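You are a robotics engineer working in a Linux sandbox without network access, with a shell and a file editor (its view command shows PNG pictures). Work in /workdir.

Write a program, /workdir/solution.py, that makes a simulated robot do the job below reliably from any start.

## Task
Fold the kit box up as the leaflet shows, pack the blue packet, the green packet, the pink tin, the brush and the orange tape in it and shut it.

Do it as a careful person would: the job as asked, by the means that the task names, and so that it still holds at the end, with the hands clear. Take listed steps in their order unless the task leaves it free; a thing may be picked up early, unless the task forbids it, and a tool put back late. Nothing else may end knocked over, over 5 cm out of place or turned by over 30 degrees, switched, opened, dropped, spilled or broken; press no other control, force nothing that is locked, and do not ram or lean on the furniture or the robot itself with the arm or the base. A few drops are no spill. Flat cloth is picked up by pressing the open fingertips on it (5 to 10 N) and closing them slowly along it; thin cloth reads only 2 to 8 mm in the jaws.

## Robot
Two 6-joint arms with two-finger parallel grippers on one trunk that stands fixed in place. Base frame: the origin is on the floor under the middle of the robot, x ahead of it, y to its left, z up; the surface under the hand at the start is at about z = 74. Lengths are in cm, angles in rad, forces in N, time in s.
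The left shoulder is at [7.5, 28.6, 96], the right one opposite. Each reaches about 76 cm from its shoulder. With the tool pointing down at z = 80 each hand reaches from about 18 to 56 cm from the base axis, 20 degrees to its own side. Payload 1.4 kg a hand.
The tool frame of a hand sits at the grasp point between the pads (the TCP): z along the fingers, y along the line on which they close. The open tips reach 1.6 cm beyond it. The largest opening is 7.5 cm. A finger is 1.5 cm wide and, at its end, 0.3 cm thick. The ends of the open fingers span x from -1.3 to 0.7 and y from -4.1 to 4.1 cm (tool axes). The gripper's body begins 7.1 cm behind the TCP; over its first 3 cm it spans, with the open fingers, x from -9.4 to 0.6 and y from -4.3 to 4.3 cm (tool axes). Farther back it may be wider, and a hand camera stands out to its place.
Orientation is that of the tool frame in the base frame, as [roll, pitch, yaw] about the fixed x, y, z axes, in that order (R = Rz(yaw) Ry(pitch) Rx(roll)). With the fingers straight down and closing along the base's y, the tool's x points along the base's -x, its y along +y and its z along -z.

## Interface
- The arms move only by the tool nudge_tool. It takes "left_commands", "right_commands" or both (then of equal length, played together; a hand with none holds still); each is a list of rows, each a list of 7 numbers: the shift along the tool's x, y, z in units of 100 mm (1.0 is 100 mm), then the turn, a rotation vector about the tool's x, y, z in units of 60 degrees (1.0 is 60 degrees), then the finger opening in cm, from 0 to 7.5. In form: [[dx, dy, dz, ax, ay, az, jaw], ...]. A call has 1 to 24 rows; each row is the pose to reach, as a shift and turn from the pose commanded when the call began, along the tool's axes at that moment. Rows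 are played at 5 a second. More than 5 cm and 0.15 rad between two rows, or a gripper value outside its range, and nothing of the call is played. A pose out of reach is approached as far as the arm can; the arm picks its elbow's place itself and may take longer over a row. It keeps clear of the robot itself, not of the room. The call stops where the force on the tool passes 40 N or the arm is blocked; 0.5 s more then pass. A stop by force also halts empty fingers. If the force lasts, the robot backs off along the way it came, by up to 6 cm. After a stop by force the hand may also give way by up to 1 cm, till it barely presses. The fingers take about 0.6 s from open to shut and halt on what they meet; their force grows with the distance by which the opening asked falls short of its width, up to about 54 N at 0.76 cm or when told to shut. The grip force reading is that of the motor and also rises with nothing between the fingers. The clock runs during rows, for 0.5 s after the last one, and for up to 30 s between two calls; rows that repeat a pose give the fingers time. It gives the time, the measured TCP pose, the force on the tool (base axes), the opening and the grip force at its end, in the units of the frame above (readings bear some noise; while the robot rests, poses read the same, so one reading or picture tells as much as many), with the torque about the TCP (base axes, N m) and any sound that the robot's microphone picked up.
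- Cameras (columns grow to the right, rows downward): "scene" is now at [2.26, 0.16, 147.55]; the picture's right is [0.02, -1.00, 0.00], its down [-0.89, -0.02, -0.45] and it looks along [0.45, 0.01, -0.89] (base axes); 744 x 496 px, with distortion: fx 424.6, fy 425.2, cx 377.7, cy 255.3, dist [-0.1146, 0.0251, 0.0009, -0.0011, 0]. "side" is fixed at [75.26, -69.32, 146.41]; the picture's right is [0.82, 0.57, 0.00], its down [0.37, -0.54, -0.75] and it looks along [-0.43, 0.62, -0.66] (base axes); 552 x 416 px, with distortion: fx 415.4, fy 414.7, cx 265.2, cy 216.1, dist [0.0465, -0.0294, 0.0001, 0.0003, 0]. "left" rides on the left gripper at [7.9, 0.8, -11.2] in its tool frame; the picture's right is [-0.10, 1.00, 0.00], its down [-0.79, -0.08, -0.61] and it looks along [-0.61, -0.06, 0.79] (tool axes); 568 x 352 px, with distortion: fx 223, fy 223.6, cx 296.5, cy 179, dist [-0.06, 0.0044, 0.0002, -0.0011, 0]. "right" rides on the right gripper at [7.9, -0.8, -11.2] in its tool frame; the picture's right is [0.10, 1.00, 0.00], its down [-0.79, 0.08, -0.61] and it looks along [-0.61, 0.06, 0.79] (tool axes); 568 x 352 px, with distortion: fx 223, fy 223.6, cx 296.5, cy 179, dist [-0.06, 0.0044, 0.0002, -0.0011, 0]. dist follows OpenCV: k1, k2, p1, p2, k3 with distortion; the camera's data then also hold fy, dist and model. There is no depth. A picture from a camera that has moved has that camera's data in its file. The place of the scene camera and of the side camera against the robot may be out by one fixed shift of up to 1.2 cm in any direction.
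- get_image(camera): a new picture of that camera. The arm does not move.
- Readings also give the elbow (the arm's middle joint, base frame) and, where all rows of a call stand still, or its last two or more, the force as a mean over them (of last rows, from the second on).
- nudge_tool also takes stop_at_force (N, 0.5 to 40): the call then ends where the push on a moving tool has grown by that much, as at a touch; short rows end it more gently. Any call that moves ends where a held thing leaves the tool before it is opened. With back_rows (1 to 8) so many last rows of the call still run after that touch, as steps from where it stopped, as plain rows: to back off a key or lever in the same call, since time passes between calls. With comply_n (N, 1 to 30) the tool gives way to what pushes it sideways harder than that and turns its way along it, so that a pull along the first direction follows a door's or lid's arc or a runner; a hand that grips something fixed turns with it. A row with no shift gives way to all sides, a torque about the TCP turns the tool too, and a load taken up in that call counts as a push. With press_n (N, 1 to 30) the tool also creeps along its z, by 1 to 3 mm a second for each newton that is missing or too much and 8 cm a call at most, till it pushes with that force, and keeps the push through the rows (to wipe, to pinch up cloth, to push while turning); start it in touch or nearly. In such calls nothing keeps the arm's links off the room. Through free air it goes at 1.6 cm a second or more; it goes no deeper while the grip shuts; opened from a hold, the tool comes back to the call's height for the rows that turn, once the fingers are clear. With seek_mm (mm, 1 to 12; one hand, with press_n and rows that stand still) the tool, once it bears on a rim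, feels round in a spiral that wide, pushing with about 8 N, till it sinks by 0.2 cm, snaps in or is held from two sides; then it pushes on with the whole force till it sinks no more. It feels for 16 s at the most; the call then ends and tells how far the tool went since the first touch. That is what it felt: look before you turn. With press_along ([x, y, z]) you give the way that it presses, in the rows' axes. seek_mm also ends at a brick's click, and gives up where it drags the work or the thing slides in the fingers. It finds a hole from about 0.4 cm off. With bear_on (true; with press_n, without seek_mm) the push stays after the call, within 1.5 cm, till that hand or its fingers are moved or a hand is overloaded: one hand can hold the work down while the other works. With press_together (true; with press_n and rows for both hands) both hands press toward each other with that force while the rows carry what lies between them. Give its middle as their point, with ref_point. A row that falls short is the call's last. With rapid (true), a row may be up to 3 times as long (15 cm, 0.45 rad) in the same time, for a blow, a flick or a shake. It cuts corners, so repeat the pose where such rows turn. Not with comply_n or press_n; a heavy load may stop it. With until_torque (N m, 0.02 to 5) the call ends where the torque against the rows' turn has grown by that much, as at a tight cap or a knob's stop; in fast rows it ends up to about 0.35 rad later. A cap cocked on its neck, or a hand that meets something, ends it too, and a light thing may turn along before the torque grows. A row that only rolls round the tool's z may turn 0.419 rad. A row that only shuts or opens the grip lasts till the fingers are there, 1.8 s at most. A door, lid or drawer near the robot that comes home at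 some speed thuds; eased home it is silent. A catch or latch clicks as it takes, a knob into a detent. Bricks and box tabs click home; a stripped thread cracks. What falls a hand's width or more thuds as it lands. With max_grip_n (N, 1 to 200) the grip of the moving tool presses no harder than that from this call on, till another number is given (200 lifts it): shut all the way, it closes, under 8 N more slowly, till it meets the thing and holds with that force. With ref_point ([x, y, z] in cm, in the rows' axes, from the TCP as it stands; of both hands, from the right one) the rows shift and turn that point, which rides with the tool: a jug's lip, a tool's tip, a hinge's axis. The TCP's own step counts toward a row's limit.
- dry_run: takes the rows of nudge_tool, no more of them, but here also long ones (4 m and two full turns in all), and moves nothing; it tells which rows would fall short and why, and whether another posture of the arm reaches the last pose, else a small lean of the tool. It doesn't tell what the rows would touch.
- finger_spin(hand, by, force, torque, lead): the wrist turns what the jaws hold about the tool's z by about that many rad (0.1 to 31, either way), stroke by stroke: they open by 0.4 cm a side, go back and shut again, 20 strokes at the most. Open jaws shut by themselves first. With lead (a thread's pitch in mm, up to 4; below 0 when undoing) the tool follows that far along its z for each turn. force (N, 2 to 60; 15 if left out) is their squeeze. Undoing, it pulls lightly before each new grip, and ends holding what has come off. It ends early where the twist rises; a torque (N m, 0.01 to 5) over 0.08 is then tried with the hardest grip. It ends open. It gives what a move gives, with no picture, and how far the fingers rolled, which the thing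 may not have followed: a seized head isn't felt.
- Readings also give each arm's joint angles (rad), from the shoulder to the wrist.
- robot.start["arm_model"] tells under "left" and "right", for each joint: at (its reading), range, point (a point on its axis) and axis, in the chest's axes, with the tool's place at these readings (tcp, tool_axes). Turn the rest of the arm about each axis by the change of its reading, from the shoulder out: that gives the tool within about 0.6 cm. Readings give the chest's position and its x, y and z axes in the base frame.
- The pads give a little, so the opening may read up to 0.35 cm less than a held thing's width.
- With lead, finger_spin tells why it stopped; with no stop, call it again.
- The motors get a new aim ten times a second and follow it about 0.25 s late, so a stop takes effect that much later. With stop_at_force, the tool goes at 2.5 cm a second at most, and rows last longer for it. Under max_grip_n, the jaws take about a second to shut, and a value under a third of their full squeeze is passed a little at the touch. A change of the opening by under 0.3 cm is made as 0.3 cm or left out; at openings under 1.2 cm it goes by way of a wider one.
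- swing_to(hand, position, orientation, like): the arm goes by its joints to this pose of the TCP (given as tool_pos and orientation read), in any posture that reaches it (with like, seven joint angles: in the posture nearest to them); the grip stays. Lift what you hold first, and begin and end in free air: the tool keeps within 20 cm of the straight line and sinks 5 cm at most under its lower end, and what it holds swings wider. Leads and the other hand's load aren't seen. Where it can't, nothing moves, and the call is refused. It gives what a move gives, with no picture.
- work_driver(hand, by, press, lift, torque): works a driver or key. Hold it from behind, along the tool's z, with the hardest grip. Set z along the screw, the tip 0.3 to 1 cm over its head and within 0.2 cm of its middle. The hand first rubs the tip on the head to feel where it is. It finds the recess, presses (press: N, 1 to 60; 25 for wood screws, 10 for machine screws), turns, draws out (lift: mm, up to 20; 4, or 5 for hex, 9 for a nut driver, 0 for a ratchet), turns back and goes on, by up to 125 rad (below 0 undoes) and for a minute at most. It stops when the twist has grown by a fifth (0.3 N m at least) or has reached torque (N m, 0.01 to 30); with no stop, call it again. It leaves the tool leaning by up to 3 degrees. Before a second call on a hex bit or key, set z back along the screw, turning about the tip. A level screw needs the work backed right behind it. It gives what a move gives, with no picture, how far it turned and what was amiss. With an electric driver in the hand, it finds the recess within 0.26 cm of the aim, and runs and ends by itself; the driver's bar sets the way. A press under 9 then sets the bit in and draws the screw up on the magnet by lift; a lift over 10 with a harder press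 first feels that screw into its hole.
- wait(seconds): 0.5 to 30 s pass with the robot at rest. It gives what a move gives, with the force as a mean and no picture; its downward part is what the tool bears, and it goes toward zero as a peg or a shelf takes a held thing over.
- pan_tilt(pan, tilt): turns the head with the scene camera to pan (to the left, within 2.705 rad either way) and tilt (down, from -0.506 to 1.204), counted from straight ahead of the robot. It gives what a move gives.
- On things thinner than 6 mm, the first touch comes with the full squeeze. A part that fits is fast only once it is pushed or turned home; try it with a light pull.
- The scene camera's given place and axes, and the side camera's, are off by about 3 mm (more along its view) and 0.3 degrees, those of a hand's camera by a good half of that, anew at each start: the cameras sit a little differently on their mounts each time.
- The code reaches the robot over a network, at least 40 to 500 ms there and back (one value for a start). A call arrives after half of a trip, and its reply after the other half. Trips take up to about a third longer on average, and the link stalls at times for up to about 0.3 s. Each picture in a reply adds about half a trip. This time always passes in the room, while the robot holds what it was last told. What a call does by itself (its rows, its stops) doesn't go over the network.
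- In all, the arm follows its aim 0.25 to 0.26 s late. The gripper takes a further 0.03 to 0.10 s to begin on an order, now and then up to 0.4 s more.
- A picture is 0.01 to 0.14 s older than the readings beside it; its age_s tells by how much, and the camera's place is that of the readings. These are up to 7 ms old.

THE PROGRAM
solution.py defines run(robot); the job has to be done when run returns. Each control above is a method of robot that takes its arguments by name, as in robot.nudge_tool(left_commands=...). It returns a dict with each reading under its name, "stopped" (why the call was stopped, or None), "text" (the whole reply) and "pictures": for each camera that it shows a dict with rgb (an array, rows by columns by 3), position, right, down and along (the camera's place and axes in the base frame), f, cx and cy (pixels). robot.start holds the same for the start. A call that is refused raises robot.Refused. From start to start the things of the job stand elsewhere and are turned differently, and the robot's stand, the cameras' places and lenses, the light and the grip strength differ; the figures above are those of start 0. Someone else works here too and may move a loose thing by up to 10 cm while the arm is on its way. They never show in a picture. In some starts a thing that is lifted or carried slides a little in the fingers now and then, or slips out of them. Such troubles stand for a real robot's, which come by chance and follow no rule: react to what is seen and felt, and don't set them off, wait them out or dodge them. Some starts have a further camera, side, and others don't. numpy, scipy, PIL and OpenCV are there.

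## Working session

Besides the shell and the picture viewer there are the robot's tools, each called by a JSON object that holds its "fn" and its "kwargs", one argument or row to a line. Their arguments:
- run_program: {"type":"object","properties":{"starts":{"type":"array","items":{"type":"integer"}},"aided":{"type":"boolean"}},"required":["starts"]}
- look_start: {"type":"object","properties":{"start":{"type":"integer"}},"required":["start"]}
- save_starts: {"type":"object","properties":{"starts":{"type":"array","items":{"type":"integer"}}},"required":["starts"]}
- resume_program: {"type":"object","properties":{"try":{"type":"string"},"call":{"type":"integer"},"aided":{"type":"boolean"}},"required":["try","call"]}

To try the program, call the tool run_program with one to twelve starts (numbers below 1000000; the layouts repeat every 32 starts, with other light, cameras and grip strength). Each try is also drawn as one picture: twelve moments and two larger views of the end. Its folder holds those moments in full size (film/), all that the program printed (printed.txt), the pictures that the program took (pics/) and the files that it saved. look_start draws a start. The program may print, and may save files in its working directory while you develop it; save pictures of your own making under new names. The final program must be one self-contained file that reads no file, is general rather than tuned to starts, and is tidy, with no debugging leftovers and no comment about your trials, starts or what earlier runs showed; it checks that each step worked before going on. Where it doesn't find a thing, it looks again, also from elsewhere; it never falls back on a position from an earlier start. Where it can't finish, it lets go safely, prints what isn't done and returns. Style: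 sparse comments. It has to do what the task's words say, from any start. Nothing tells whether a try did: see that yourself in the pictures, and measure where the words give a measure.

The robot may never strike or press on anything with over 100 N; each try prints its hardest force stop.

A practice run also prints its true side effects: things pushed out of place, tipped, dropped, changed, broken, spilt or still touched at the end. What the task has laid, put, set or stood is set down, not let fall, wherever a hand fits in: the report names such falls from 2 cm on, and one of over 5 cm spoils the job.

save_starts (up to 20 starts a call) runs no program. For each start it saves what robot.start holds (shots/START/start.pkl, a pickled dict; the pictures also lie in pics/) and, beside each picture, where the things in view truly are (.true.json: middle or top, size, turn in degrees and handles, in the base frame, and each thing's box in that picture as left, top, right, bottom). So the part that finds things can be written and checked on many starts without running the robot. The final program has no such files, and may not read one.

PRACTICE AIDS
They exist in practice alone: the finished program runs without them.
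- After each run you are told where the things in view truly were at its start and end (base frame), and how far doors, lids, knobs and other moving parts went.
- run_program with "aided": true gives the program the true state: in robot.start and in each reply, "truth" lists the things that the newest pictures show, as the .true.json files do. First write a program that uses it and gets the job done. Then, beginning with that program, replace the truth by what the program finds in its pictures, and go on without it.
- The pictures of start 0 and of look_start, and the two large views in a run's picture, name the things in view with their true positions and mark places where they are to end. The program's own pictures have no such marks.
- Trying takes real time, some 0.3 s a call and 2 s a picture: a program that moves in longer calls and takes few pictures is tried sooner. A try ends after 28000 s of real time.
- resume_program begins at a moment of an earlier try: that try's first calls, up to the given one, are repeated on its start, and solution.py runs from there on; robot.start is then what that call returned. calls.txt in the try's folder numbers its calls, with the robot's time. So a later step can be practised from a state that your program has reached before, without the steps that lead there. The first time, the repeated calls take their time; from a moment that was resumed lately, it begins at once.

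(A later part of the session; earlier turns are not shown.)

```bash
cd /workdir; wc -l src/*; cat mk.sh; cat src/g_strokes.py
```

```text
    90 src/a_base.py
   134 src/b_reach.py
   126 src/c_arm.py
    94 src/d_box.py
   167 src/d_room.py
   174 src/d_view.py
   215 src/e_rig.py
   204 src/f_eyes.py
   319 src/g_strokes.py
   370 src/h_fold.py
   159 src/i_pack.py
   104 src/j_shut.py
   100 src/x_aid.py
    39 src/x_eyes.py
    19 src/x_main.py
  2314 total
#!/bin/bash
cd /workdir/src; cat a_base.py b_reach.py c_arm.py d_box.py d_view.py d_room.py e_rig.py f_eyes.py g_strokes.py h_fold.py i_pack.py j_shut.py x_aid.py ${1:-x_main.py} > ../solution.py; cd ..; python3 -c "import solution"

# ---------------------------------------------------------------- strokes, in the box frame

CREASE = 35.                                             # N cm that a long crease resists with
SPAN = {'side': 7., 'wing': 3.5, 'flap': 5., 'inne': 2.4}


def free_edge(box, name):
    """The middle of a panel's free edge, and the panel's slope against the table in degrees."""
    panel, (R, t) = PANELS[name], panel_frames(box.angle)[name]
    out = R @ panel.out
    return R @ (panel.crease + panel.length * panel.out) + t, wrap(np.arctan2(out[2], out @ panel.out) / DEG - 130, 360) + 130


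def heading(slope):
    return along(np.cos(slope * DEG), EY) + along(np.sin(slope * DEG), EZ)


def rolled(panel, roll, rock, flip):
    """The tool with its pads along a crease: rolled about it from upright, and rocked in the pads' plane."""
    return spin(panel.axis, roll * DEG) @ spin(panel.out, rock * DEG) @ frame(-EZ, along(flip, panel.axis))


def stations(name, coarse):
    span = SPAN[name[:4]]
    return np.linspace(-span, span, 3 if coarse else 5), (1, -1), np.arange(-36, 37, 12 if coarse else 6)


def pinch_stroke(box, name, coarse=False):
    """One fingertip presses down at the crease, the other clamps the panel's edge and takes it up as the hand rolls."""
    panel, (edge, slope) = PANELS[name], free_edge(box, name)
    t, flip, rock, top = grid(*stations(name, coarse), [32] if coarse else (26, 32, 37, 42))
    span = (panel.length + 1.4 * (name == 'inner')) * np.cos(slope * DEG)
    crease = vec(*edge[:2], CARD) - span * panel.out + along(t, panel.axis)

    def at(roll, jaw, press=0., moment=0., pull=0., inward=0., lift=0.):
        R, press, wide = rolled(panel, roll, rock, flip), along(press + 0 * t, EZ), max(jaw, span - .5)
        corner = turned(R, along(.65 * np.clip(-8 * R[:, 2, 0], -1, 1), EX) + along(flip * (wide / 2 + .1), EY))
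        return key(crease - inward * panel.out - corner + lift * EZ, R, jaw, -press - pull * panel.out, moment * panel.axis - cross(corner, press))

    jaw = min(7.5, span + 1.7)
    inward, ask = (jaw - span) / 2, span - vec(*(.3, .3, .6, .9) if name == 'inner' else (.55, .9, 1.3, 1.3 if slope < 7 else 2.3))
    keys = [at(-3.5, jaw, inward=inward, lift=lift) for lift in (6, 1, 0)]
    keys += [at(-3.5, jaw, 20, -5 * jaw, inward=inward), at(-4, ask[0], 20, -5 * span, 2), at(2, ask[1], 20, 12, 4), at(9, ask[2], 20, 28, 2)]
    keys += [at(.6 * top, ask[3], 18, CREASE + 5), at(top, ask[3], 25 - .32 * top, CREASE + 10)]
    return Stroke(keys, abs(t) / 100 + abs(rock) / 25 + (42 - top) / 14, top=top)


def capture_keys(box, name, t, flip, rock, lean):
    """Waypoints that bring a raised panel between the pads; and how deep it then lies."""
    panel, (edge, slope) = PANELS[name], free_edge(box, name)
    R, tilt = rolled(panel, -lean, rock, flip), spin(panel.axis, -lean * DEG)
    corner = .65 * abs(np.sin(rock * DEG))
    hover = .45 * (edge[2] > 1.7)
    depth = np.minimum(3., (edge[2] - hover - .3 * np.sin(lean * DEG)) / np.cos(lean * DEG) - corner)
    skew_angle = np.clip(90 - lean - slope, -20, 65)
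    jaw = np.minimum(7.5, (depth + corner) * np.tan(abs(skew_angle) * DEG) + 2.4)
    outer = edge + along(t, panel.axis) - along(depth, tilt @ EZ)
    touch = -3. * EZ * (not hover)

    def at(opening, gap, force=0 * EZ, lift=0.):
        return key(outer + gap * panel.out - along(opening / 2, tilt @ panel.out) + along(lift, tilt @ EZ), R, opening, force)

    return [at(jaw, 1.1, lift=depth + 2.5), at(jaw, 1.1, touch), at(jaw, -.2, touch), at(jaw - 1.8, -.2, touch)], depth, skew_angle


def capture_cost(depth, skew_angle, rock):
    return np.exp((skew_angle - 46) / 6) + np.exp((1.1 - depth) * 2.5) + abs(rock) / 60


def roll_stroke(box, name, coarse=False):
    """Take a panel by its faces and roll it far over, so that it springs back to about upright."""
    panel, slope = PANELS[name], free_edge(box, name)[1]
    leans = np.minimum(coarse[:1] if coarse else (0, 8, 16, 24, 32, 40), max(0., 88 - slope))
    t, flip, rock, lean, top = grid(*stations(name, coarse), leans, (28,) if name == 'flap' else coarse[1:] if coarse else (30, 40, 48, 55, 61))
    keys, depth, skew_angle = capture_keys(box, name, t, flip, rock, lean)

    def at(roll, lift, load=1., jaw=0., back=0.):
        out = spin(panel.axis, roll * DEG) @ EZ
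        offset = along(panel.length - depth + back, out) + lift * EZ
        force = -3 * load * EZ
        return key(panel.crease + along(t, panel.axis) + offset, rolled(panel, roll, rock, flip), jaw, force,
                   load * CREASE * panel.axis - cross(offset, force))

    keys += [at(-lean, .6, .8), at(top / 3 - lean / 2, .6), at(top * .7, .4), at(top, 0), at(top / 2, .2, .5),
             at(0 * top, .2, 0), at(0 * top, .2, 0, 3.), at(0 * top, 0, 0, 3., depth + 1.5)]
    risk = capture_cost(depth, skew_angle, rock)
    return Stroke(keys, risk + (top.max() - top) / 4, risk=risk, top=top + 90)


def flatten_stroke(box, name, coarse=False):
    """The back of the shut fingers bears on an upright panel's edge and lays it flat onto its parent."""
    panel, start = PANELS[name], box.angle[name]
    t, flip, rock = grid(*stations(name, coarse))

    def at(angle, down, inward, gap=0., lift=0.):
        Q = rotv(panel.axis * angle * DEG)
        if angle < 110:
            tip = Q @ (panel.length * panel.out - CARD / 2 * EZ) + .6 * panel.out - .9 * EZ
        else:
            tip = Q @ ((panel.length - .9) * panel.out - CARD / 2 * EZ) + .3 * panel.out
        tip = panel.crease + tip + along(t, panel.axis) + along(lift + .5 * abs(np.sin(rock * DEG)), EZ) + gap * panel.out
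        return key(tip, rolled(panel, 0, rock, flip), 0., -down * EZ - inward * panel.out)

    most = 20 if 'side' in name else 13
    keys = [at(start, 0, 0, 1, 5), at(start, 0, 0, 1), at(start, 0, 0), at(95, .3, 1.2), at(115, 1.2, 2.5), at(135, 4, 3.5),
            at(147, .65 * most, 4), at(160, most, 3), at(175, most, 2), at(150, 5, 1.5), at(115, 1, 1), at(88, 0, 0), at(88, 0, 0, .5, 5)]
    return Stroke(keys[::2] if coarse else keys, cost=abs(t) / 100 + abs(rock) / 30)


def folding_strokes(box, name):
    """Coarse versions of what it takes to stand a panel up."""
    def at(angle):
        later = Box(box.pose)
        later.angle = {**box.angle, name: max(angle, box.angle[name])}
        return later
    first = [pinch_stroke(box, name, True), roll_stroke(at(24), name, (20, 30))] if box.angle[name] < 45 else []
    return first + [roll_stroke(at(50), name, (16, 36))]


def ear_stroke(box, name, coarse=False):
    """Take an ear of an upright side from above and turn it in."""
    panel, start = PANELS[name], box.angle[name]
    outward = np.sign(panel.crease[0]) * EX
    reach, flip, rock, end = grid((3.9, 4.5), (1, -1), (-14, -7, 0, 7, 14), [162 if start > -10 else 100] if coarse else (65, 100, 130, 150, 162, 170))

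    def at(angle, side=88., jaw=0., lift=0.):
        R, t = panel_frames({**box.angle, panel.parent: side})[panel.parent]
        Q = R @ spin(panel.axis, (angle + 0 * reach) * DEG)
        tip = R @ panel.crease + t + turned(Q, along(reach, panel.out)) + (lift + .5) * EZ
        return key(tip, Q @ spin(EZ, rock * DEG) @ frame(-outward, along(flip, panel.out)), jaw)

    side = (box.angle[panel.parent] + 88) / 2
    keys = [at(start, side, 4., 5.), at(start, side, 4.)] + [at(start + (end - start) * k / 4) for k in range(5)]
    rest = np.maximum(sprung(end), start)
    keys += [at((end + rest) / 2), at(rest, 94), at(rest, 92, 2.5), at(rest, 92, 2.5, 5.)]
    return Stroke(keys, abs(rock) / 30 + (170 - end) / 8 + 4.5 - reach, panel.out[1], top=end)


def hold_stroke(box, press, near):
    """Press the shut fingers on a panel that lies flat."""
    frames = panel_frames(box.angle)
    spots = [(u, v, CARD) for name, vs in (('front', [-12]), ('base', [-5, 0, 3, 5.5]), ('back', [11.7]), ('lid', [17, 22]))
             for v in vs for u in (-5, 0, 5) if frames[name][0][2, 2] > .995]
    spots, R = np.array(spots), leanings(30, 15, 12)
    i, j = (a.astype(int) for a in grid(range(len(spots)), range(len(R))))
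    tip, R = spots[i], R[j]
    keys = [key(tip + 7 * EZ, R), key(tip + EZ, R), key(tip, R, 0, -press * EZ)]
    return Stroke(keys, cost=norm(tip - near) / 10 + 4 * (1 + R[:, 2, 2]) + (abs(tip[:, 1]) > 9) * press / 8)


def wall_point(front, slope, reach):
    """A point on the inner wall's outer face, given the front wall's and the inner wall's slopes."""
    hinge = PANELS['front'].crease + 5.05 * heading(180 - front) + .7 * heading(180 - (front + slope) / 2)
    return hinge + reach * heading(180 - slope) - CARD / 2 * heading(90 - slope)


def raise_stroke(box, coarse=False):
    """Take the inner wall by its faces and stand the front wall up with it."""
    panel = PANELS['inner']
    leans = np.minimum((35,) if coarse else (10, 20, 30, 38, 45), 95 - free_edge(box, 'inner')[1])
    t, flip, rock, lean = grid(*stations('inner', coarse), leans)
    keys, depth, skew_angle = capture_keys(box, 'inner', t, flip, rock, lean)

    def at(front, slope, force, jaw=0., back=0.):
        slope = slope + 0 * t
        tip = np.array([wall_point(f, s, panel.length - d + b) for f, s, d, b in np.broadcast(front, slope, depth, back)])
        return key(tip + along(t, panel.axis), rolled(panel, slope - 90, rock, flip), jaw, force, .5 * CREASE * panel.axis * (jaw == 0))

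    first, bend = np.maximum(box.angle['front'], (90 - lean) / 2.2), np.clip(box.angle['top'] + box.angle['inner'], 23, 60)
    keys += [at(first, 90 - lean, -1.5 * EZ), at(62, 69 + bend, vec(0, 1.5, -1.5)), at(92, 120 + bend / 4, vec(0, 3.5, -2))]
    keys += [at(55, 55 + bend, 0 * EZ, jaw, back) for jaw, back in ((0, 0), (3, 0), (3, depth + 1.5))]
    risk = capture_cost(depth, skew_angle, rock)
    return Stroke(keys, risk, -1, risk=risk)


def tuck_stroke(box, coarse=False):
    """One fingertip rolls the inner wall over the ears while the other backs the front wall; then both squeeze."""
    panel, front, slope = PANELS['inner'], box.angle['front'], free_edge(box, 'inner')[1]
    t, flip, rock = grid((-1.5, 0, 1.5), (1, -1), np.arange(-24, 25, 12 if coarse else 6))

    def at(front, slope, lean, jaw=None, inward=0., down=0., gap=0., lift=0.):
        tip = wall_point(front, slope, 4.1)
        closing = heading(lean)
        jaw = jaw or (tip[1] + 9.3 + 3 * np.cos(front * DEG)) / closing[1]
        middle = tip - gap * heading(90 - slope) - (jaw / 2 + .15 * (slope < 200)) * closing + lift * EZ
        force = vec(0, inward, -down)
        return key(middle + along(t, panel.axis), rolled(panel, -lean, rock, flip), jaw, force, cross(tip - middle, force))

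    def backing(front, lean, jaw, inward=0., gap=0., lift=0.):
        outer = PANELS['front'].crease + 5.05 * heading(180 - front) + .9 * heading(lean - 90) - (.5 + gap) * EY
        return key(outer + jaw / 2 * heading(lean) + lift * EZ + along(t, panel.axis), rolled(panel, -lean, rock, flip), jaw, inward * EY)

    later = [(86, 175, 18, None, 0, 7), (87, 195, 16, None, -1, 9), (88, 215, 12, None, 0, 9), (89, 235, 7, None, 1, 7), (90, 252, 3, None, 1, 4)]
    if slope - front < 60:
        keys = [at(front, slope, 28, 5.2, gap=gap, lift=lift) for gap, lift in ((2, 5), (2, 0), (0, 0))]
        keys += [at(front + (84 - front) * k, slope + (150 - slope) * k, 28 - 6 * k, 5.2, 2.5 * k ** .5, 4 * k ** 3) for k in (.25, .5, .75, 1)]
    else:
        slope += 87 - front
        span = wall_point(87, slope, 4.1) - .8 * heading(90 - slope) - vec(0, -9.6, 4.4)
        lean = max(12., np.arctan2(span[2], span[1]) / DEG)
        keys = [backing(front, 12, 7.5, 0, 1.3, lift) for lift in (7, 0)]
        keys += [backing(front + (87 - front) * k, 12 + (lean - 12) * k, 7.5, 3 * k) for k in (0, 1 / 3, 2 / 3, 1)] + [backing(87, lean, norm(span), 3)]
        keys += [at(87, min(slope + 15, 200), (lean + 16) / 2, None, 1, 3), at(87, 207, 15, None, 1, 7)]
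        later = later[2:]
    end = key(vec(0, -8.8, 1.4) + along(t, panel.axis), rolled(panel, 0 * t, rock, flip), 0.)
    keys += [at(*row) for row in later] + [end, key(end[0] + 7 * EZ, end[1], 2.6)]
    return Stroke(keys, abs(t) / 5 + abs(rock) / 20, -1)


def handle_keys(box, name, coarse=False):
    """Alternatives for taking an upright wall from above."""
    panel = PANELS[name]
    t, flip, rock = grid(np.linspace(-5, 5, 3), (1, -1), np.arange(-30, 31, 15))
    slope = 90. if name == 'front' else (box.angle[name] + 88) / 2
    out = spin(panel.axis, slope * DEG) @ panel.out
    return panel.crease + along(t, panel.axis) + 2.8 * out - (name == 'front') * .35 * panel.out, rolled(panel, slope - 90, rock, flip), rock


def lid_point(back, slope, reach, inward=0., across=0.):
    """A point so far along the lid from its hinge and so far from its middle plane."""
    return (PANELS['back'].crease + 5.05 * heading(back) + along(reach, heading(slope)) + along(inward, heading(slope + 90))
            + along(across, EX))


def lid_end(box):
    return lid_point(box.angle['back'], box.angle['back'] + box.angle['lid'], 17.35)


def scoop(lean, turn=0.):
    """The tool leans back from the lid, with the fingers' straight edge toward it."""
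    return spin(EX, -lean * DEG) @ spin(EZ, turn * DEG) @ frame(-EZ, -EY)


def lift_stroke(box):
    """Take a wing lightly, so that it can turn between the pads, and lift the lid with it."""
    side, reach, first, last, top = grid((1, -1), (7.5, 9.5), (-15, 0), (0, 10, 20, 30), (66, 76, 86))
    back, slope = box.angle['back'], box.angle['back'] + box.angle['lid']
    tilt = side * (np.where(side > 0, box.angle['wing+'], box.angle['wing-']) - 90)

    def at(share, load=0., jaw=0., away=0.):
        angle = slope + (top - slope) * share
        R = spin(EX, (first + (last - first) * share) * DEG) @ frame(-EZ, EY)
        tip = lid_point(back + .9 * (angle - slope), angle, reach, 2.2, 9.7 * side - 2.2 * np.sin(tilt * DEG))
        return key(tip - away * R[:, :, 2], R, jaw, load * (lid_point(0, angle, .8, 1) - lid_point(0, angle, 0)))

    keys = [at(0, 0, 3., 5), at(0, 0, 3.), at(0)] + [at(k, 2 + 1.5 * k) for k in (.2, .4, .6, .8, 1)]
    keys += [at(.7, 1), at(.4), at(.4, 0, 3.), at(.4, 0, 3., 6)]
    return Stroke(keys, (86 - top) / 8 + np.exp((top - last - 62) / 4) + abs(first) / 30, 1, top=top)


def push_stroke(box):
    """The shut fingers reach under the lid's end and push it over, till it is two thirds shut."""
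    t, first_lean, last_turn, last_lean = grid((-5, 0, 5), (25, 32, 40), (-80, -55, -30, 0, 30, 55, 80), (15, 25, 35))
    first = vec(box.angle['back'], box.angle['lid'])
    upright = vec(118, 0) + max(29, first[1]) * vec(-1, 1)
    depth = np.clip((lid_end(box)[2] - 1.8) / np.cos(first_lean * DEG), 1.5, 3.5)

    def at(back, lid, push=0., down=0., gap=0., lift=0.):
        slope = back + lid
        share = np.clip((slope - 45) / 100, 0, 1)
        lean = first_lean + (last_lean - first_lean) * share
        deep = depth + (5.5 - depth) * min(1., 1.5 * share) + max(0., slope - 118) / 10
        R = scoop(lean, last_turn * share)
        under = lid_point(back, slope, 17.35, -.15, t) + along(deep, R[:, :, 2])
        corner = np.where((slope < 90 - lean)[:, None], under, lid_point(back, slope, 17.35 - deep, -.15, t))
        tip = corner - along(.65 * np.clip(4 * R[:, :, 0] @ heading(slope + 90), -1, 1), R[:, :, 0])
        inward = -heading(slope) * np.clip((115 - slope) / 30, 0, 3) * (push > 0)
        return key(tip + gap * EY + lift * EZ, R, 0., push * heading(slope + 90) + inward - down * EZ)

    keys = [at(*first, gap=5, lift=6), at(*first, gap=5), at(*first, .1)]
    keys += [at(*(first + (upright - first) * k), 1.5 + k) for k in (.2, .4, .6, .8, 1)] + [at(*upright, 2.4)]
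    keys += [at(89, 46, 2.5, .5), at(89, 58, 2.5, 1), at(89, 58, gap=5, lift=4)]
    return Stroke(keys, abs(t) / 20 + abs(last_turn) / 120 + (40 - first_lean) / 15 + (35 - last_lean) / 60, 1)


def clasp_stroke(box):
    """In step with the push: hold the front wall, then lean out of the flap's way, still backing the wall, and leave."""
    t, flip, rock = grid((-5, 0, 5), (1, -1), np.arange(-20, 21, 10))
    R = rolled(PANELS['front'], 0 * t, rock, flip)
    tip = vec(0, -8.8, 2.8) + along(t, EX)
    keys = [key(tip + 6 * EZ, R, 3.), key(tip, R, 3.), key(tip, R)] + [key(tip, R, 0, -12 * EZ, -50 * EX)] * 5
    lean = spin(EX, 30 * DEG)
    tip, R = vec(0, -9.1, 3.3) + along(t, EX) + 1.05 * lean @ EY, lean @ R
    keys += [key(tip, R, 2.1)] * 2 + [key(tip + 4 * lean @ EZ - EY, R, 2.1), key(tip + 5 * EZ - 7 * EY, R, 2.1)]
    return Stroke(keys, abs(t) / 15 + abs(rock) / 20, -1)


def cap_stroke(start, flap):
    """The open fingers straddle the lid's end: one bends the flap in behind the front wall, the other presses the lid home."""
    t, flip, rock, jaw = grid((-5, 0, 5), (1, -1), np.arange(-24, 25, 8), (4.4, 5.))
    rest, reach, taken = min(flap, 90.), 3.15, max(64., start + 2)

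    def astride(touch, end, lean, force, lift):
        middle = touch + along(end * jaw / 2, heading(lean)) + along(.65 * abs(np.sin(rock * DEG)) + lift, EZ)
        return key(middle + along(t, EX), rolled(PANELS['front'], -lean, rock, flip), jaw, force, cross(touch - middle, force))

    def bending(lid, flap, down=2., lift=0.):
        slope, normal = 88 + lid, heading(178 + lid + flap)
        lean = np.arcsin(reach * np.sin(flap * DEG) / jaw) / DEG + slope - 180
        touch = lid_point(88, slope, 17.35) + reach * heading(slope + flap) - CARD / 2 * normal
        return astride(touch, 1, lean, (flap - rest) * .45 / reach * normal - down * EZ, lift)

    def pressing(lid, lean, down, lift=0.):
        return astride(lid_point(88, 88 + lid, 14, -CARD / 2), -1, lean + 0 * t, -down * EZ, lift)

    keys = [bending(start, rest, 0, 5), bending(start, rest, 0, 2), bending(taken, rest)]
    keys += [bending(taken + (70 - taken) * k, rest + (108 - rest) * k, 1.) for k in (1 / 3, 2 / 3, 1)] + [bending(76, 106), bending(81, 101)]
    keys += [pressing(86, 12, 6), pressing(92, -5, 16), pressing(92, -5, 0), pressing(92, -5, 0, 7)]
    return Stroke(keys, abs(t) / 15 + abs(rock) / 20, -1)


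def prop_stroke():
    """The shut fingers stand on the table against the back wall."""
    t, flip, rock, lean = grid((-4, 0, 4), (1, -1), np.arange(-24, 25, 8), (12, 19))
    R = rolled(PANELS['front'], lean, rock, flip)
    tip = along(t, EX) + 9.7 * EY + along(.65 * abs(np.sin(rock * DEG)), EZ)
    keys = [key(tip + vec(0, 4, 9), R), key(tip + vec(0, 2.5, 1), R), key(tip + .7 * EZ, R), key(tip, R, 0, -18 * EZ)]
    return Stroke(keys + [key(tip, R), key(tip + vec(0, 3, 8), R)], abs(t) / 15 + abs(rock) / 20, 1)
```

```bash
cd /workdir; cat src/h_fold.py
```

```text
# ---------------------------------------------------------------- folding

SIDES, WINGS, EARS = ['side+', 'side-'], ['wing+', 'wing-'], ['back ear+', 'back ear-', 'front ear+', 'front ear-']


class Folder(Eyes):
    """Folds the blank up into an open box."""

    def plan(self, stroke, skip=(), others=None, hands=HANDS, paired=False):
        return self.choose(stroke.moved(*placement(self.box.pose)), self.obstacles(skip), others, hands, paired and others is not None)

    def approach(self, make, skip=(), plan=None, others=None, hands=HANDS):
        """Go to a stroke's first waypoint and look from there; gives its waypoints as the box then lies."""
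        for attempt in range(3):
            plan = plan or self.plan(make(), skip, others, hands)
            if plan.margin < -.6:
                raise Cramped('no posture for the stroke')
            self.begin(plan)
            before = self.box.rims(), self.box.pose.copy()
            self.look(plan.hand)
            if norm(self.box.world(self.box.rims()) - self.box.world(*before)).max() < 1.5:
                return plan, self.again(plan, make())
            plan = None
        raise Trouble('the box keeps moving')

    def again(self, plan, stroke):
        return stroke.moved(*placement(self.box.pose)).keys(plan.index)

    def ease(self, strokes, poses):
        """For each pose of the box: the margin that the best alternative of the hardest stroke has."""
        R, t = spin(EZ, poses[:, 2])[:, None, None], np.c_[poses[:, :2], np.full(len(poses), TABLE)][:, None, None]
        worst = np.full(len(poses), 9.)
        for s in strokes:
            tip, tool, force, best = turned(R, s.tip) + t, R @ s.R, turned(R, s.force), np.full(len(poses), -9.)
            jaw = np.broadcast_to(s.jaw, tip.shape[:-1])
            for side in {1, -1} - {-np.sign(s.end[0] * np.cos(self.box.pose[2]))}:
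                q, spare, forearm = posture(side, tip, tool)
                *aim, twist = strained(tip, tool, force)
                margin = np.minimum.reduce([spare - 1, posture(side, *aim)[1] - 1, (.24 - twist) * 40]).min(2)
                margin = np.minimum(margin, np.minimum(2 * floor_gap(tip, tool, jaw).min(2) + 1, (1.3 - abs(np.diff(q, axis=2)).max((2, 3))) * 6))
                margin = np.minimum(margin, self.room.footing(tip, tool, jaw, force))
                k = margin > -3
                balls = covering(tip[k], tool[k], jaw[k], forearm[k])
                margin[k] = np.minimum(margin[k], np.minimum(2 * plate_gap(balls) - .8, self.room.gap(balls)).min(1, initial=9))
                best = np.maximum(best, margin.max(1))
            worst = np.minimum(worst, best)
        return worst

    def contents(self):
        return [name for name, pose in self.room.items.items() if (abs(self.box.local(pose * vec(1, 1, 0))[:2]) < (10, 9)).all()]

    def handles(self):
        return [n for n in ('side+', 'side-', 'front') if self.box.angle[n] > 55 and (n != 'front' or self.tucked)]

    def suit(self, *strokes):
        """Slide the box to where the strokes can be played, unless they can where it is."""
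        for attempt in range(3):
            cramped, self.cramped = self.cramped, False
            here = -9. if cramped else self.ease(strokes, self.box.pose[None])[0]
            if here > .6 - .3 * attempt:
                return
            steps = np.array(grid(np.arange(-12, 13, 2), np.arange(-9, 10, 3), np.arange(-24, 25, 8) * DEG if self.handles() else [0])).T
            poses, rims, contents = self.box.pose + steps, self.box.rims(), self.contents()
            poise, room = np.array([(self.room.poise(points, pose, contents), self.room.fit(points, contents))
                                    for pose in poses for points in [self.box.world(rims, pose)]]).T
            way = norm(steps * vec(1, 1, 20))
            allowed = (poise >= 0) & (room >= min(0., room[way.argmin()])) | (way == 0)
            keep, room = np.argsort(way + 1e3 * ~allowed)[:min(260, allowed.sum())], np.minimum(room, poise + 1)
            ease = self.ease(strokes, poses[keep])
            astray = np.hypot(poses[keep, 1] + 2 * np.cos(poses[keep, 2]), 20 * wrap(poses[keep, 2], np.pi))
            cost = np.exp(1.5 - ease) + way[keep] / 16 + astray / 20 + .5 * np.exp(-room[keep])
            i = (cost * np.where(way[keep] < 3, 1 + 99 * cramped, 1 + cramped * self.random.random(len(keep)))).argmin()
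            if ease[i] < here + .3:
                return
            self.release()
            self.slide(poses[keep[i]])

    def slide(self, goal):
        start, (R1, t1) = self.box.pose.copy(), placement(goal)

        def stroke():
            R0, t0 = placement(self.box.pose)
            if self.handles():
                tip, R, rock = (np.concatenate(a) for a in zip(*[handle_keys(self.box, n) for n in self.handles()]))
                jaw, shut, cost, press, drag = 4., 0., abs(rock) / 30, 0 * EZ, 0 * EZ
            else:
                tools = leanings(20, 20, 8)
                u, v, j = grid((-4, 0, 4), (2, 7), range(len(tools)))
                tip, R = np.c_[u, v, 0 * u + CARD], tools[j.astype(int)]
                jaw = shut = 6.
                cost, press = 30 * abs(R[:, 2, 1]) + abs(u) / 4 + abs(v - 7) / 5, -6 * EZ
                drag = 3.3 * R0.T @ unit(t1 - t0 + 1e-6)
            end, Q = (tip @ R1.T + t1 - t0) @ R0, R0.T @ R1 @ R
            return Stroke([key(tip + 6 * EZ, R, jaw), key(tip, R, jaw), key(tip, R, shut, press + drag), key(end, Q, shut, press + drag),
                           key(end, Q, shut, press), key(end, Q, jaw), key(end + 6 * EZ, Q, jaw)], cost)

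        plan, keys = self.approach(stroke, skip=['side+', 'side-', 'front ear+', 'front ear-'] + family('front') if self.handles() else NAMES)
        self.move(plan.arm, keys[:2])
        if self.handles() and self.grip(plan.arm, 0) < .08:
            raise Trouble('missed the wall')
        self.move(plan.arm, keys[2:3], step=1.5)
        bias = self.settle(plan.arm, keys[3], np.zeros(3), vec(3, 3, 0))
        self.move(plan.arm, [key(keys[4][0] + bias / 3, *keys[4][1:])] + keys[5:], step=1.5)
        old, riding = Box(self.box.pose), {name: self.room.items.pop(name) for name in self.contents()}
        self.box.pose = np.array(goal)
        self.look(plan.hand, 4)
        for name, pose in riding.items():
            self.room.items.setdefault(name, vec(*self.box.world(old.local(pose * vec(1, 1, 0)))[:2], pose[2] + self.box.pose[2] - old.pose[2]))
        self.log('slide', plan, start, goal)

    def pinch(self, name):
        self.release()
        plan, keys = self.approach(lambda: pinch_stroke(self.box, name), family(name))
        arm, out, before = plan.arm, placement(self.box.pose)[0] @ PANELS[name].out, free_edge(self.box, name)[1]
        self.move(arm, keys[:2])
        self.move(arm, keys[2:4], step=1.)
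        self.move(arm, keys[4:5], step=.5, hold=2, max_grip_n=29)
        held = arm.width, arm.squeeze
        self.move(arm, keys[5:], step=1.5)
        end = arm.width, arm.squeeze
        tip, R = arm.planned()
        self.move(arm, [key(tip, R, arm.jaw, -3 * EZ)], hold=0)
        self.move(arm, [key(tip + .9 * out + .5 * EZ, R, min(7.5, arm.width + 2.2))], max_grip_n=200)
        self.move(arm, [key(tip + 2.5 * EZ + out, R, 7.5), key(keys[0][0] + EZ, keys[0][1], 7.5)])
        bent = 'top' if name == 'inner' else name
        self.expect(name, self.box.angle[name] + 1, 4)
        self.expect(bent, self.box.angle[bent] + 11, 9)
        self.look(plan.hand)
        self.log('pinch', plan, name, plan.stroke.top, vec(*held, *end))
        if free_edge(self.box, name)[1] < before + 4:
            self.failures.append(plan)

    def capture(self, arm, keys):
        self.move(arm, keys[:2])
        self.move(arm, keys[2:4], step=1.)
        self.grip(arm, 0)
        self.move(arm, keys[4:5], step=1.)
        if arm.width < .08:
            raise Trouble('the panel is not between the fingers')

    def roll(self, name, plan):
        plan, keys = self.approach(lambda: roll_stroke(self.box, name), family(name), plan)
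        self.capture(plan.arm, keys)
        self.move(plan.arm, keys[5:8], step=1.5)
        held = plan.arm.width
        self.move(plan.arm, keys[8:])
        self.expect(name, max(self.box.angle[name], sprung(plan.stroke.top[0])))
        self.look(plan.hand)
        self.log('roll', plan, name, plan.stroke.top, held)

    def flatten(self, name):
        self.suit(flatten_stroke(self.box, name, True))
        plan, keys = self.held(lambda: flatten_stroke(self.box, name), family(name), 16, PANELS[name].crease * EY)
        self.move(plan.arm, keys[:2])
        self.move(plan.arm, keys[2:9], step=1.)
        self.move(plan.arm, keys[9:])
        for each in family(name):
            self.expect(each, *((89, 5) if each == name else (-20, 20)))
        self.look(plan.hand)
        self.log('flatten', plan, name)

    def recover(self):
        for attempt in range(3):
            for arm in sorted(self.arms.values(), key=lambda arm: arm.jaw + arm.width, reverse=True):
                self.withdraw(arm)
            try:
                return self.review()
            except (Trouble, self.robot.Refused) as trouble:
                print(f'standing back: {trouble}')

    def persist(self, what, done, step, tries, names=()):
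        """Repeat a step until it shows as done."""
        self.failures = []
        for attempt in range(tries):
            if done():
                return
            self.cramped |= self.room.poise(self.box.world(self.box.rims()), self.box.pose, self.contents()) < -1.5
            try:
                step()
            except (Trouble, self.robot.Refused) as trouble:
                print(f'{what}: {trouble}')
                self.failures += [self.last] * bool(self.last)
                self.doubt.update(dict.fromkeys(names, 20.))
                self.recover()
                self.cramped = isinstance(trouble, Cramped)
                self.log('review', None)
        if not done():
            raise Trouble(what + ' is not done')

    def fold(self, name, enough=56):
        def step():
            self.suit(*folding_strokes(self.box, name))
            plan = self.plan(roll_stroke(self.box, name), family(name)) if self.box.angle[name] > 6 else None
            if plan and plan.margin > -.3 and (plan.stroke.risk[0] < 3 or self.box.angle[name] > 30):
                self.roll(name, plan)
            else:
                self.pinch(name)
        self.persist('folding the ' + name, lambda: self.box.angle[name] > enough, step, 12, [name])

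    def partners(self, make, skip, hold, around=(), paired=False):
        """The plans for a stroke and for holding the box with the other hand meanwhile."""
        pairs = []
        for hand in HANDS:
            work = self.plan(make(), skip, hands=[hand])
            if work.margin > -.6:
                pairs.append((work, self.plan(hold(), around, work.balls(), [OTHER[hand]], paired)))
                if pairs[-1][1].margin < 1:
                    work = self.plan(make(), skip, pairs[-1][1].balls(), [hand], paired)
                    pairs.append((work, self.plan(hold(), around, work.balls(), [OTHER[hand]], paired)))
        pairs = [p for p in pairs if min(p[0].margin, p[1].margin) > -.6]
        if not pairs:
            raise Cramped('no postures for both hands')
        return min(pairs, key=lambda p: p[0].score + p[1].score)

    def bring(self, plan, make):
        """Like approach, but the other hand stays where it is."""
        if plan.margin < -.6:
            raise Cramped('no posture for the stroke')
        self.last = plan
        self.travel(plan.arm, plan.keys[0])
        self.look(plan.hand)
        return plan, self.again(plan, make())

    def held(self, make, skip, press, near):
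        """Press the box down with one hand and bring the other to the start of a stroke."""
        def hold():
            return hold_stroke(self.box, press, near)
        work, holder = self.partners(make, skip, hold)
        if holder.arm.force[2] > 1 - press or arm_gap(work.balls(), holder.arm.balls()).min() < 3:
            self.release()
            holder, keys = self.approach(hold, (), holder, work.balls(), [holder.hand])
            self.move(holder.arm, keys)
        return self.bring(work, make)

    def release(self):
        for arm in self.arms.values():
            if arm.force[2] < -1 and arm.jaw == 0 and arm.planned()[0][2] < TABLE + 4:
                tip, R = arm.planned()
                if arm.width > .08:
                    self.move(arm, [key(tip, R)])
                    self.grip(arm, 3.)
                self.move(arm, [key(tip, R, arm.jaw), key(vec(*tip[:2], TABLE + 7.5), R, arm.jaw)])

    def fold_ear(self, name, enough=79):
        def step():
            if self.cramped or self.ease([ear_stroke(self.box, name, True)], self.box.pose[None])[0] < 0:
                self.suit(ear_stroke(self.box, name, True))
            plan, keys = self.held(lambda: ear_stroke(self.box, name), family(PANELS[name].parent), 9, -1.2 * PANELS[name].crease[1] * EY)
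            self.move(plan.arm, keys[:2])
            if self.grip(plan.arm, 0) < .08:
                raise Trouble('missed the ear')
            self.move(plan.arm, keys[2:7])
            held = plan.arm.width
            self.move(plan.arm, keys[7:])
            self.expect(name, max(self.box.angle[name], sprung(plan.stroke.top[0])))
            self.look(plan.hand)
            self.log('ear', plan, name, plan.stroke.top, held)
        self.persist('folding the ' + name, lambda: self.box.angle[name] > enough, step, 6, [name])

    def raise_front(self):
        plan, keys = self.held(lambda: raise_stroke(self.box), family('front'), 16, 8 * EY)
        self.capture(plan.arm, keys)
        self.move(plan.arm, keys[5:7], step=1.5)
        self.move(plan.arm, keys[7:])
        self.expect('front', 43, 10)
        for name, angle in (('top', 16), ('inner', 7)):
            self.expect(name, np.clip(self.box.angle[name], angle, 35), 8)
        self.look(plan.hand)
        self.log('raise', plan)

    def tuck(self):
        plan, keys = self.held(lambda: tuck_stroke(self.box), family('front') + EARS[2:], 16, 8 * EY)
        arm, bias, v = plan.arm, 0., placement(self.box.pose)[0][:, 1]
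        self.move(arm, keys[:2])
        self.move(arm, keys[2:5])
        for tip, *rest in keys[5:7]:
            for again in range(3):
                self.move(arm, [key(tip + bias * v, *rest)], step=1.)
                miss = (tip - arm.pose()[0]) @ v
                if abs(miss) < .2:
                    break
                bias = np.clip(bias + miss, -1.5, 1.5)
        self.heard = ''
        self.move(arm, [key(tip + bias * v, *rest) for tip, *rest in keys[7:13]], step=1., hold=6, max_grip_n=200)
        self.log('tuck', plan, bias, self.box.local(arm.pose()[0]), arm.width, arm.squeeze)
        self.seat(plan, *keys[12][:2])
        clicked = 'click' in self.heard
        self.move(arm, [key(arm.pose()[0], keys[12][1])])
        self.grip(arm, 2.7 if clicked else 7.5)
        self.move(arm, [key(keys[12][0] + (7 if clicked else 9) * EZ, keys[12][1], arm.jaw)])
        for name, latched, loose in (('front', 90, 50), ('top', 80, 42), ('inner', 100, 55)):
            self.expect(name, *((latched, 6) if clicked else (loose, 15)))
        self.look(plan.hand)
        self.tucked = self.box.angle['front'] > 78 and free_edge(self.box, 'inner')[0][2] < 1.5
        self.log('tucked', plan, clicked, self.tucked)
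        if self.tucked:
            for name in family('front') + SIDES + EARS[2:]:
                self.expect(name, {'top': 80., 'inner': 100.}.get(name, 90.), FIXED)

    def seat(self, plan, foot, R):
        """Rock the squeezed wall till its tabs slide over the floor; then stroke them down into their slots."""
        arm, u = plan.arm, placement(self.box.pose)[0][:, 0]
        tip = arm.pose()[0]
        for rocking in range(7):
            if arm.width > 1.15:
                self.move(arm, [key(tip, R, 0, up * EZ, moment * u) for moment, up in ((110, 3), (-90, -5), (0, 0))], step=.5)
                self.log('rock', plan, arm.width)
        for squeeze in (9, 12, 7, 12):
            if 'click' in self.heard or not .5 < arm.width < 1.5:
                return
            self.move(arm, [key(arm.pose()[0], R)])
            self.grip(arm, 1.7)
            self.move(arm, [key(foot + 1.8 * EZ, R, 1.7)])
            self.grip(arm, 0, squeeze, hold=5)
            self.move(arm, [key(foot, R, 0, -(4 + 1.3 * squeeze) * EZ)], step=1., hold=4)
            self.log('stroke', plan, squeeze, arm.width, self.box.local(arm.pose()[0]), arm.felt())

    def fold_front(self):
        def step():
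            if self.cramped:
                self.suit(tuck_stroke(self.box, True), *[raise_stroke(self.box, True)] * int(self.box.angle['front'] < 30))
            if self.box.angle['front'] > 30:
                return self.tuck()
            if free_edge(self.box, 'inner')[1] < 10:
                return self.pinch('inner')
            self.raise_front()
        self.persist('rolling the front wall over', lambda: self.tucked, step, 14, family('front'))
        self.release()

    def crease(self, name):
        """Stand a panel up and press its crease, so that it stays upright."""
        def step():
            self.fold(name)
            self.flatten(name)
            self.pressed.add(name)
        self.persist('creasing the ' + name, lambda: name in self.pressed and self.box.angle[name] > 82, step, 4, family(name))

    def fold_up(self):
        def easiest(names):
            return sorted(names, key=lambda name: -self.ease(folding_strokes(self.box, name), self.box.pose[None])[0])

        def sides():
            for name in easiest(SIDES):
                self.fold(name)

        def flat():
            for name in SIDES:
                self.crease(name)

        def ears():
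            def step():
                self.suit(pinch_stroke(self.box, 'inner', True))
                self.pinch('inner')
            self.persist('lifting the inner wall', lambda: free_edge(self.box, 'inner')[1] > 12, step, 9)
            self.suit(*[ear_stroke(self.box, name, True) for name in EARS])
            for name in EARS:
                self.fold_ear(name)

        def flaps():
            for name in easiest(WINGS):
                self.fold(name)
            self.fold('flap', 48)

        def wings():
            for name in WINGS:
                self.crease(name)
            self.release()

        return [('sides', sides), ('flat', flat), ('ears', ears), ('front', self.fold_front), ('flaps', flaps), ('wings', wings)]
```

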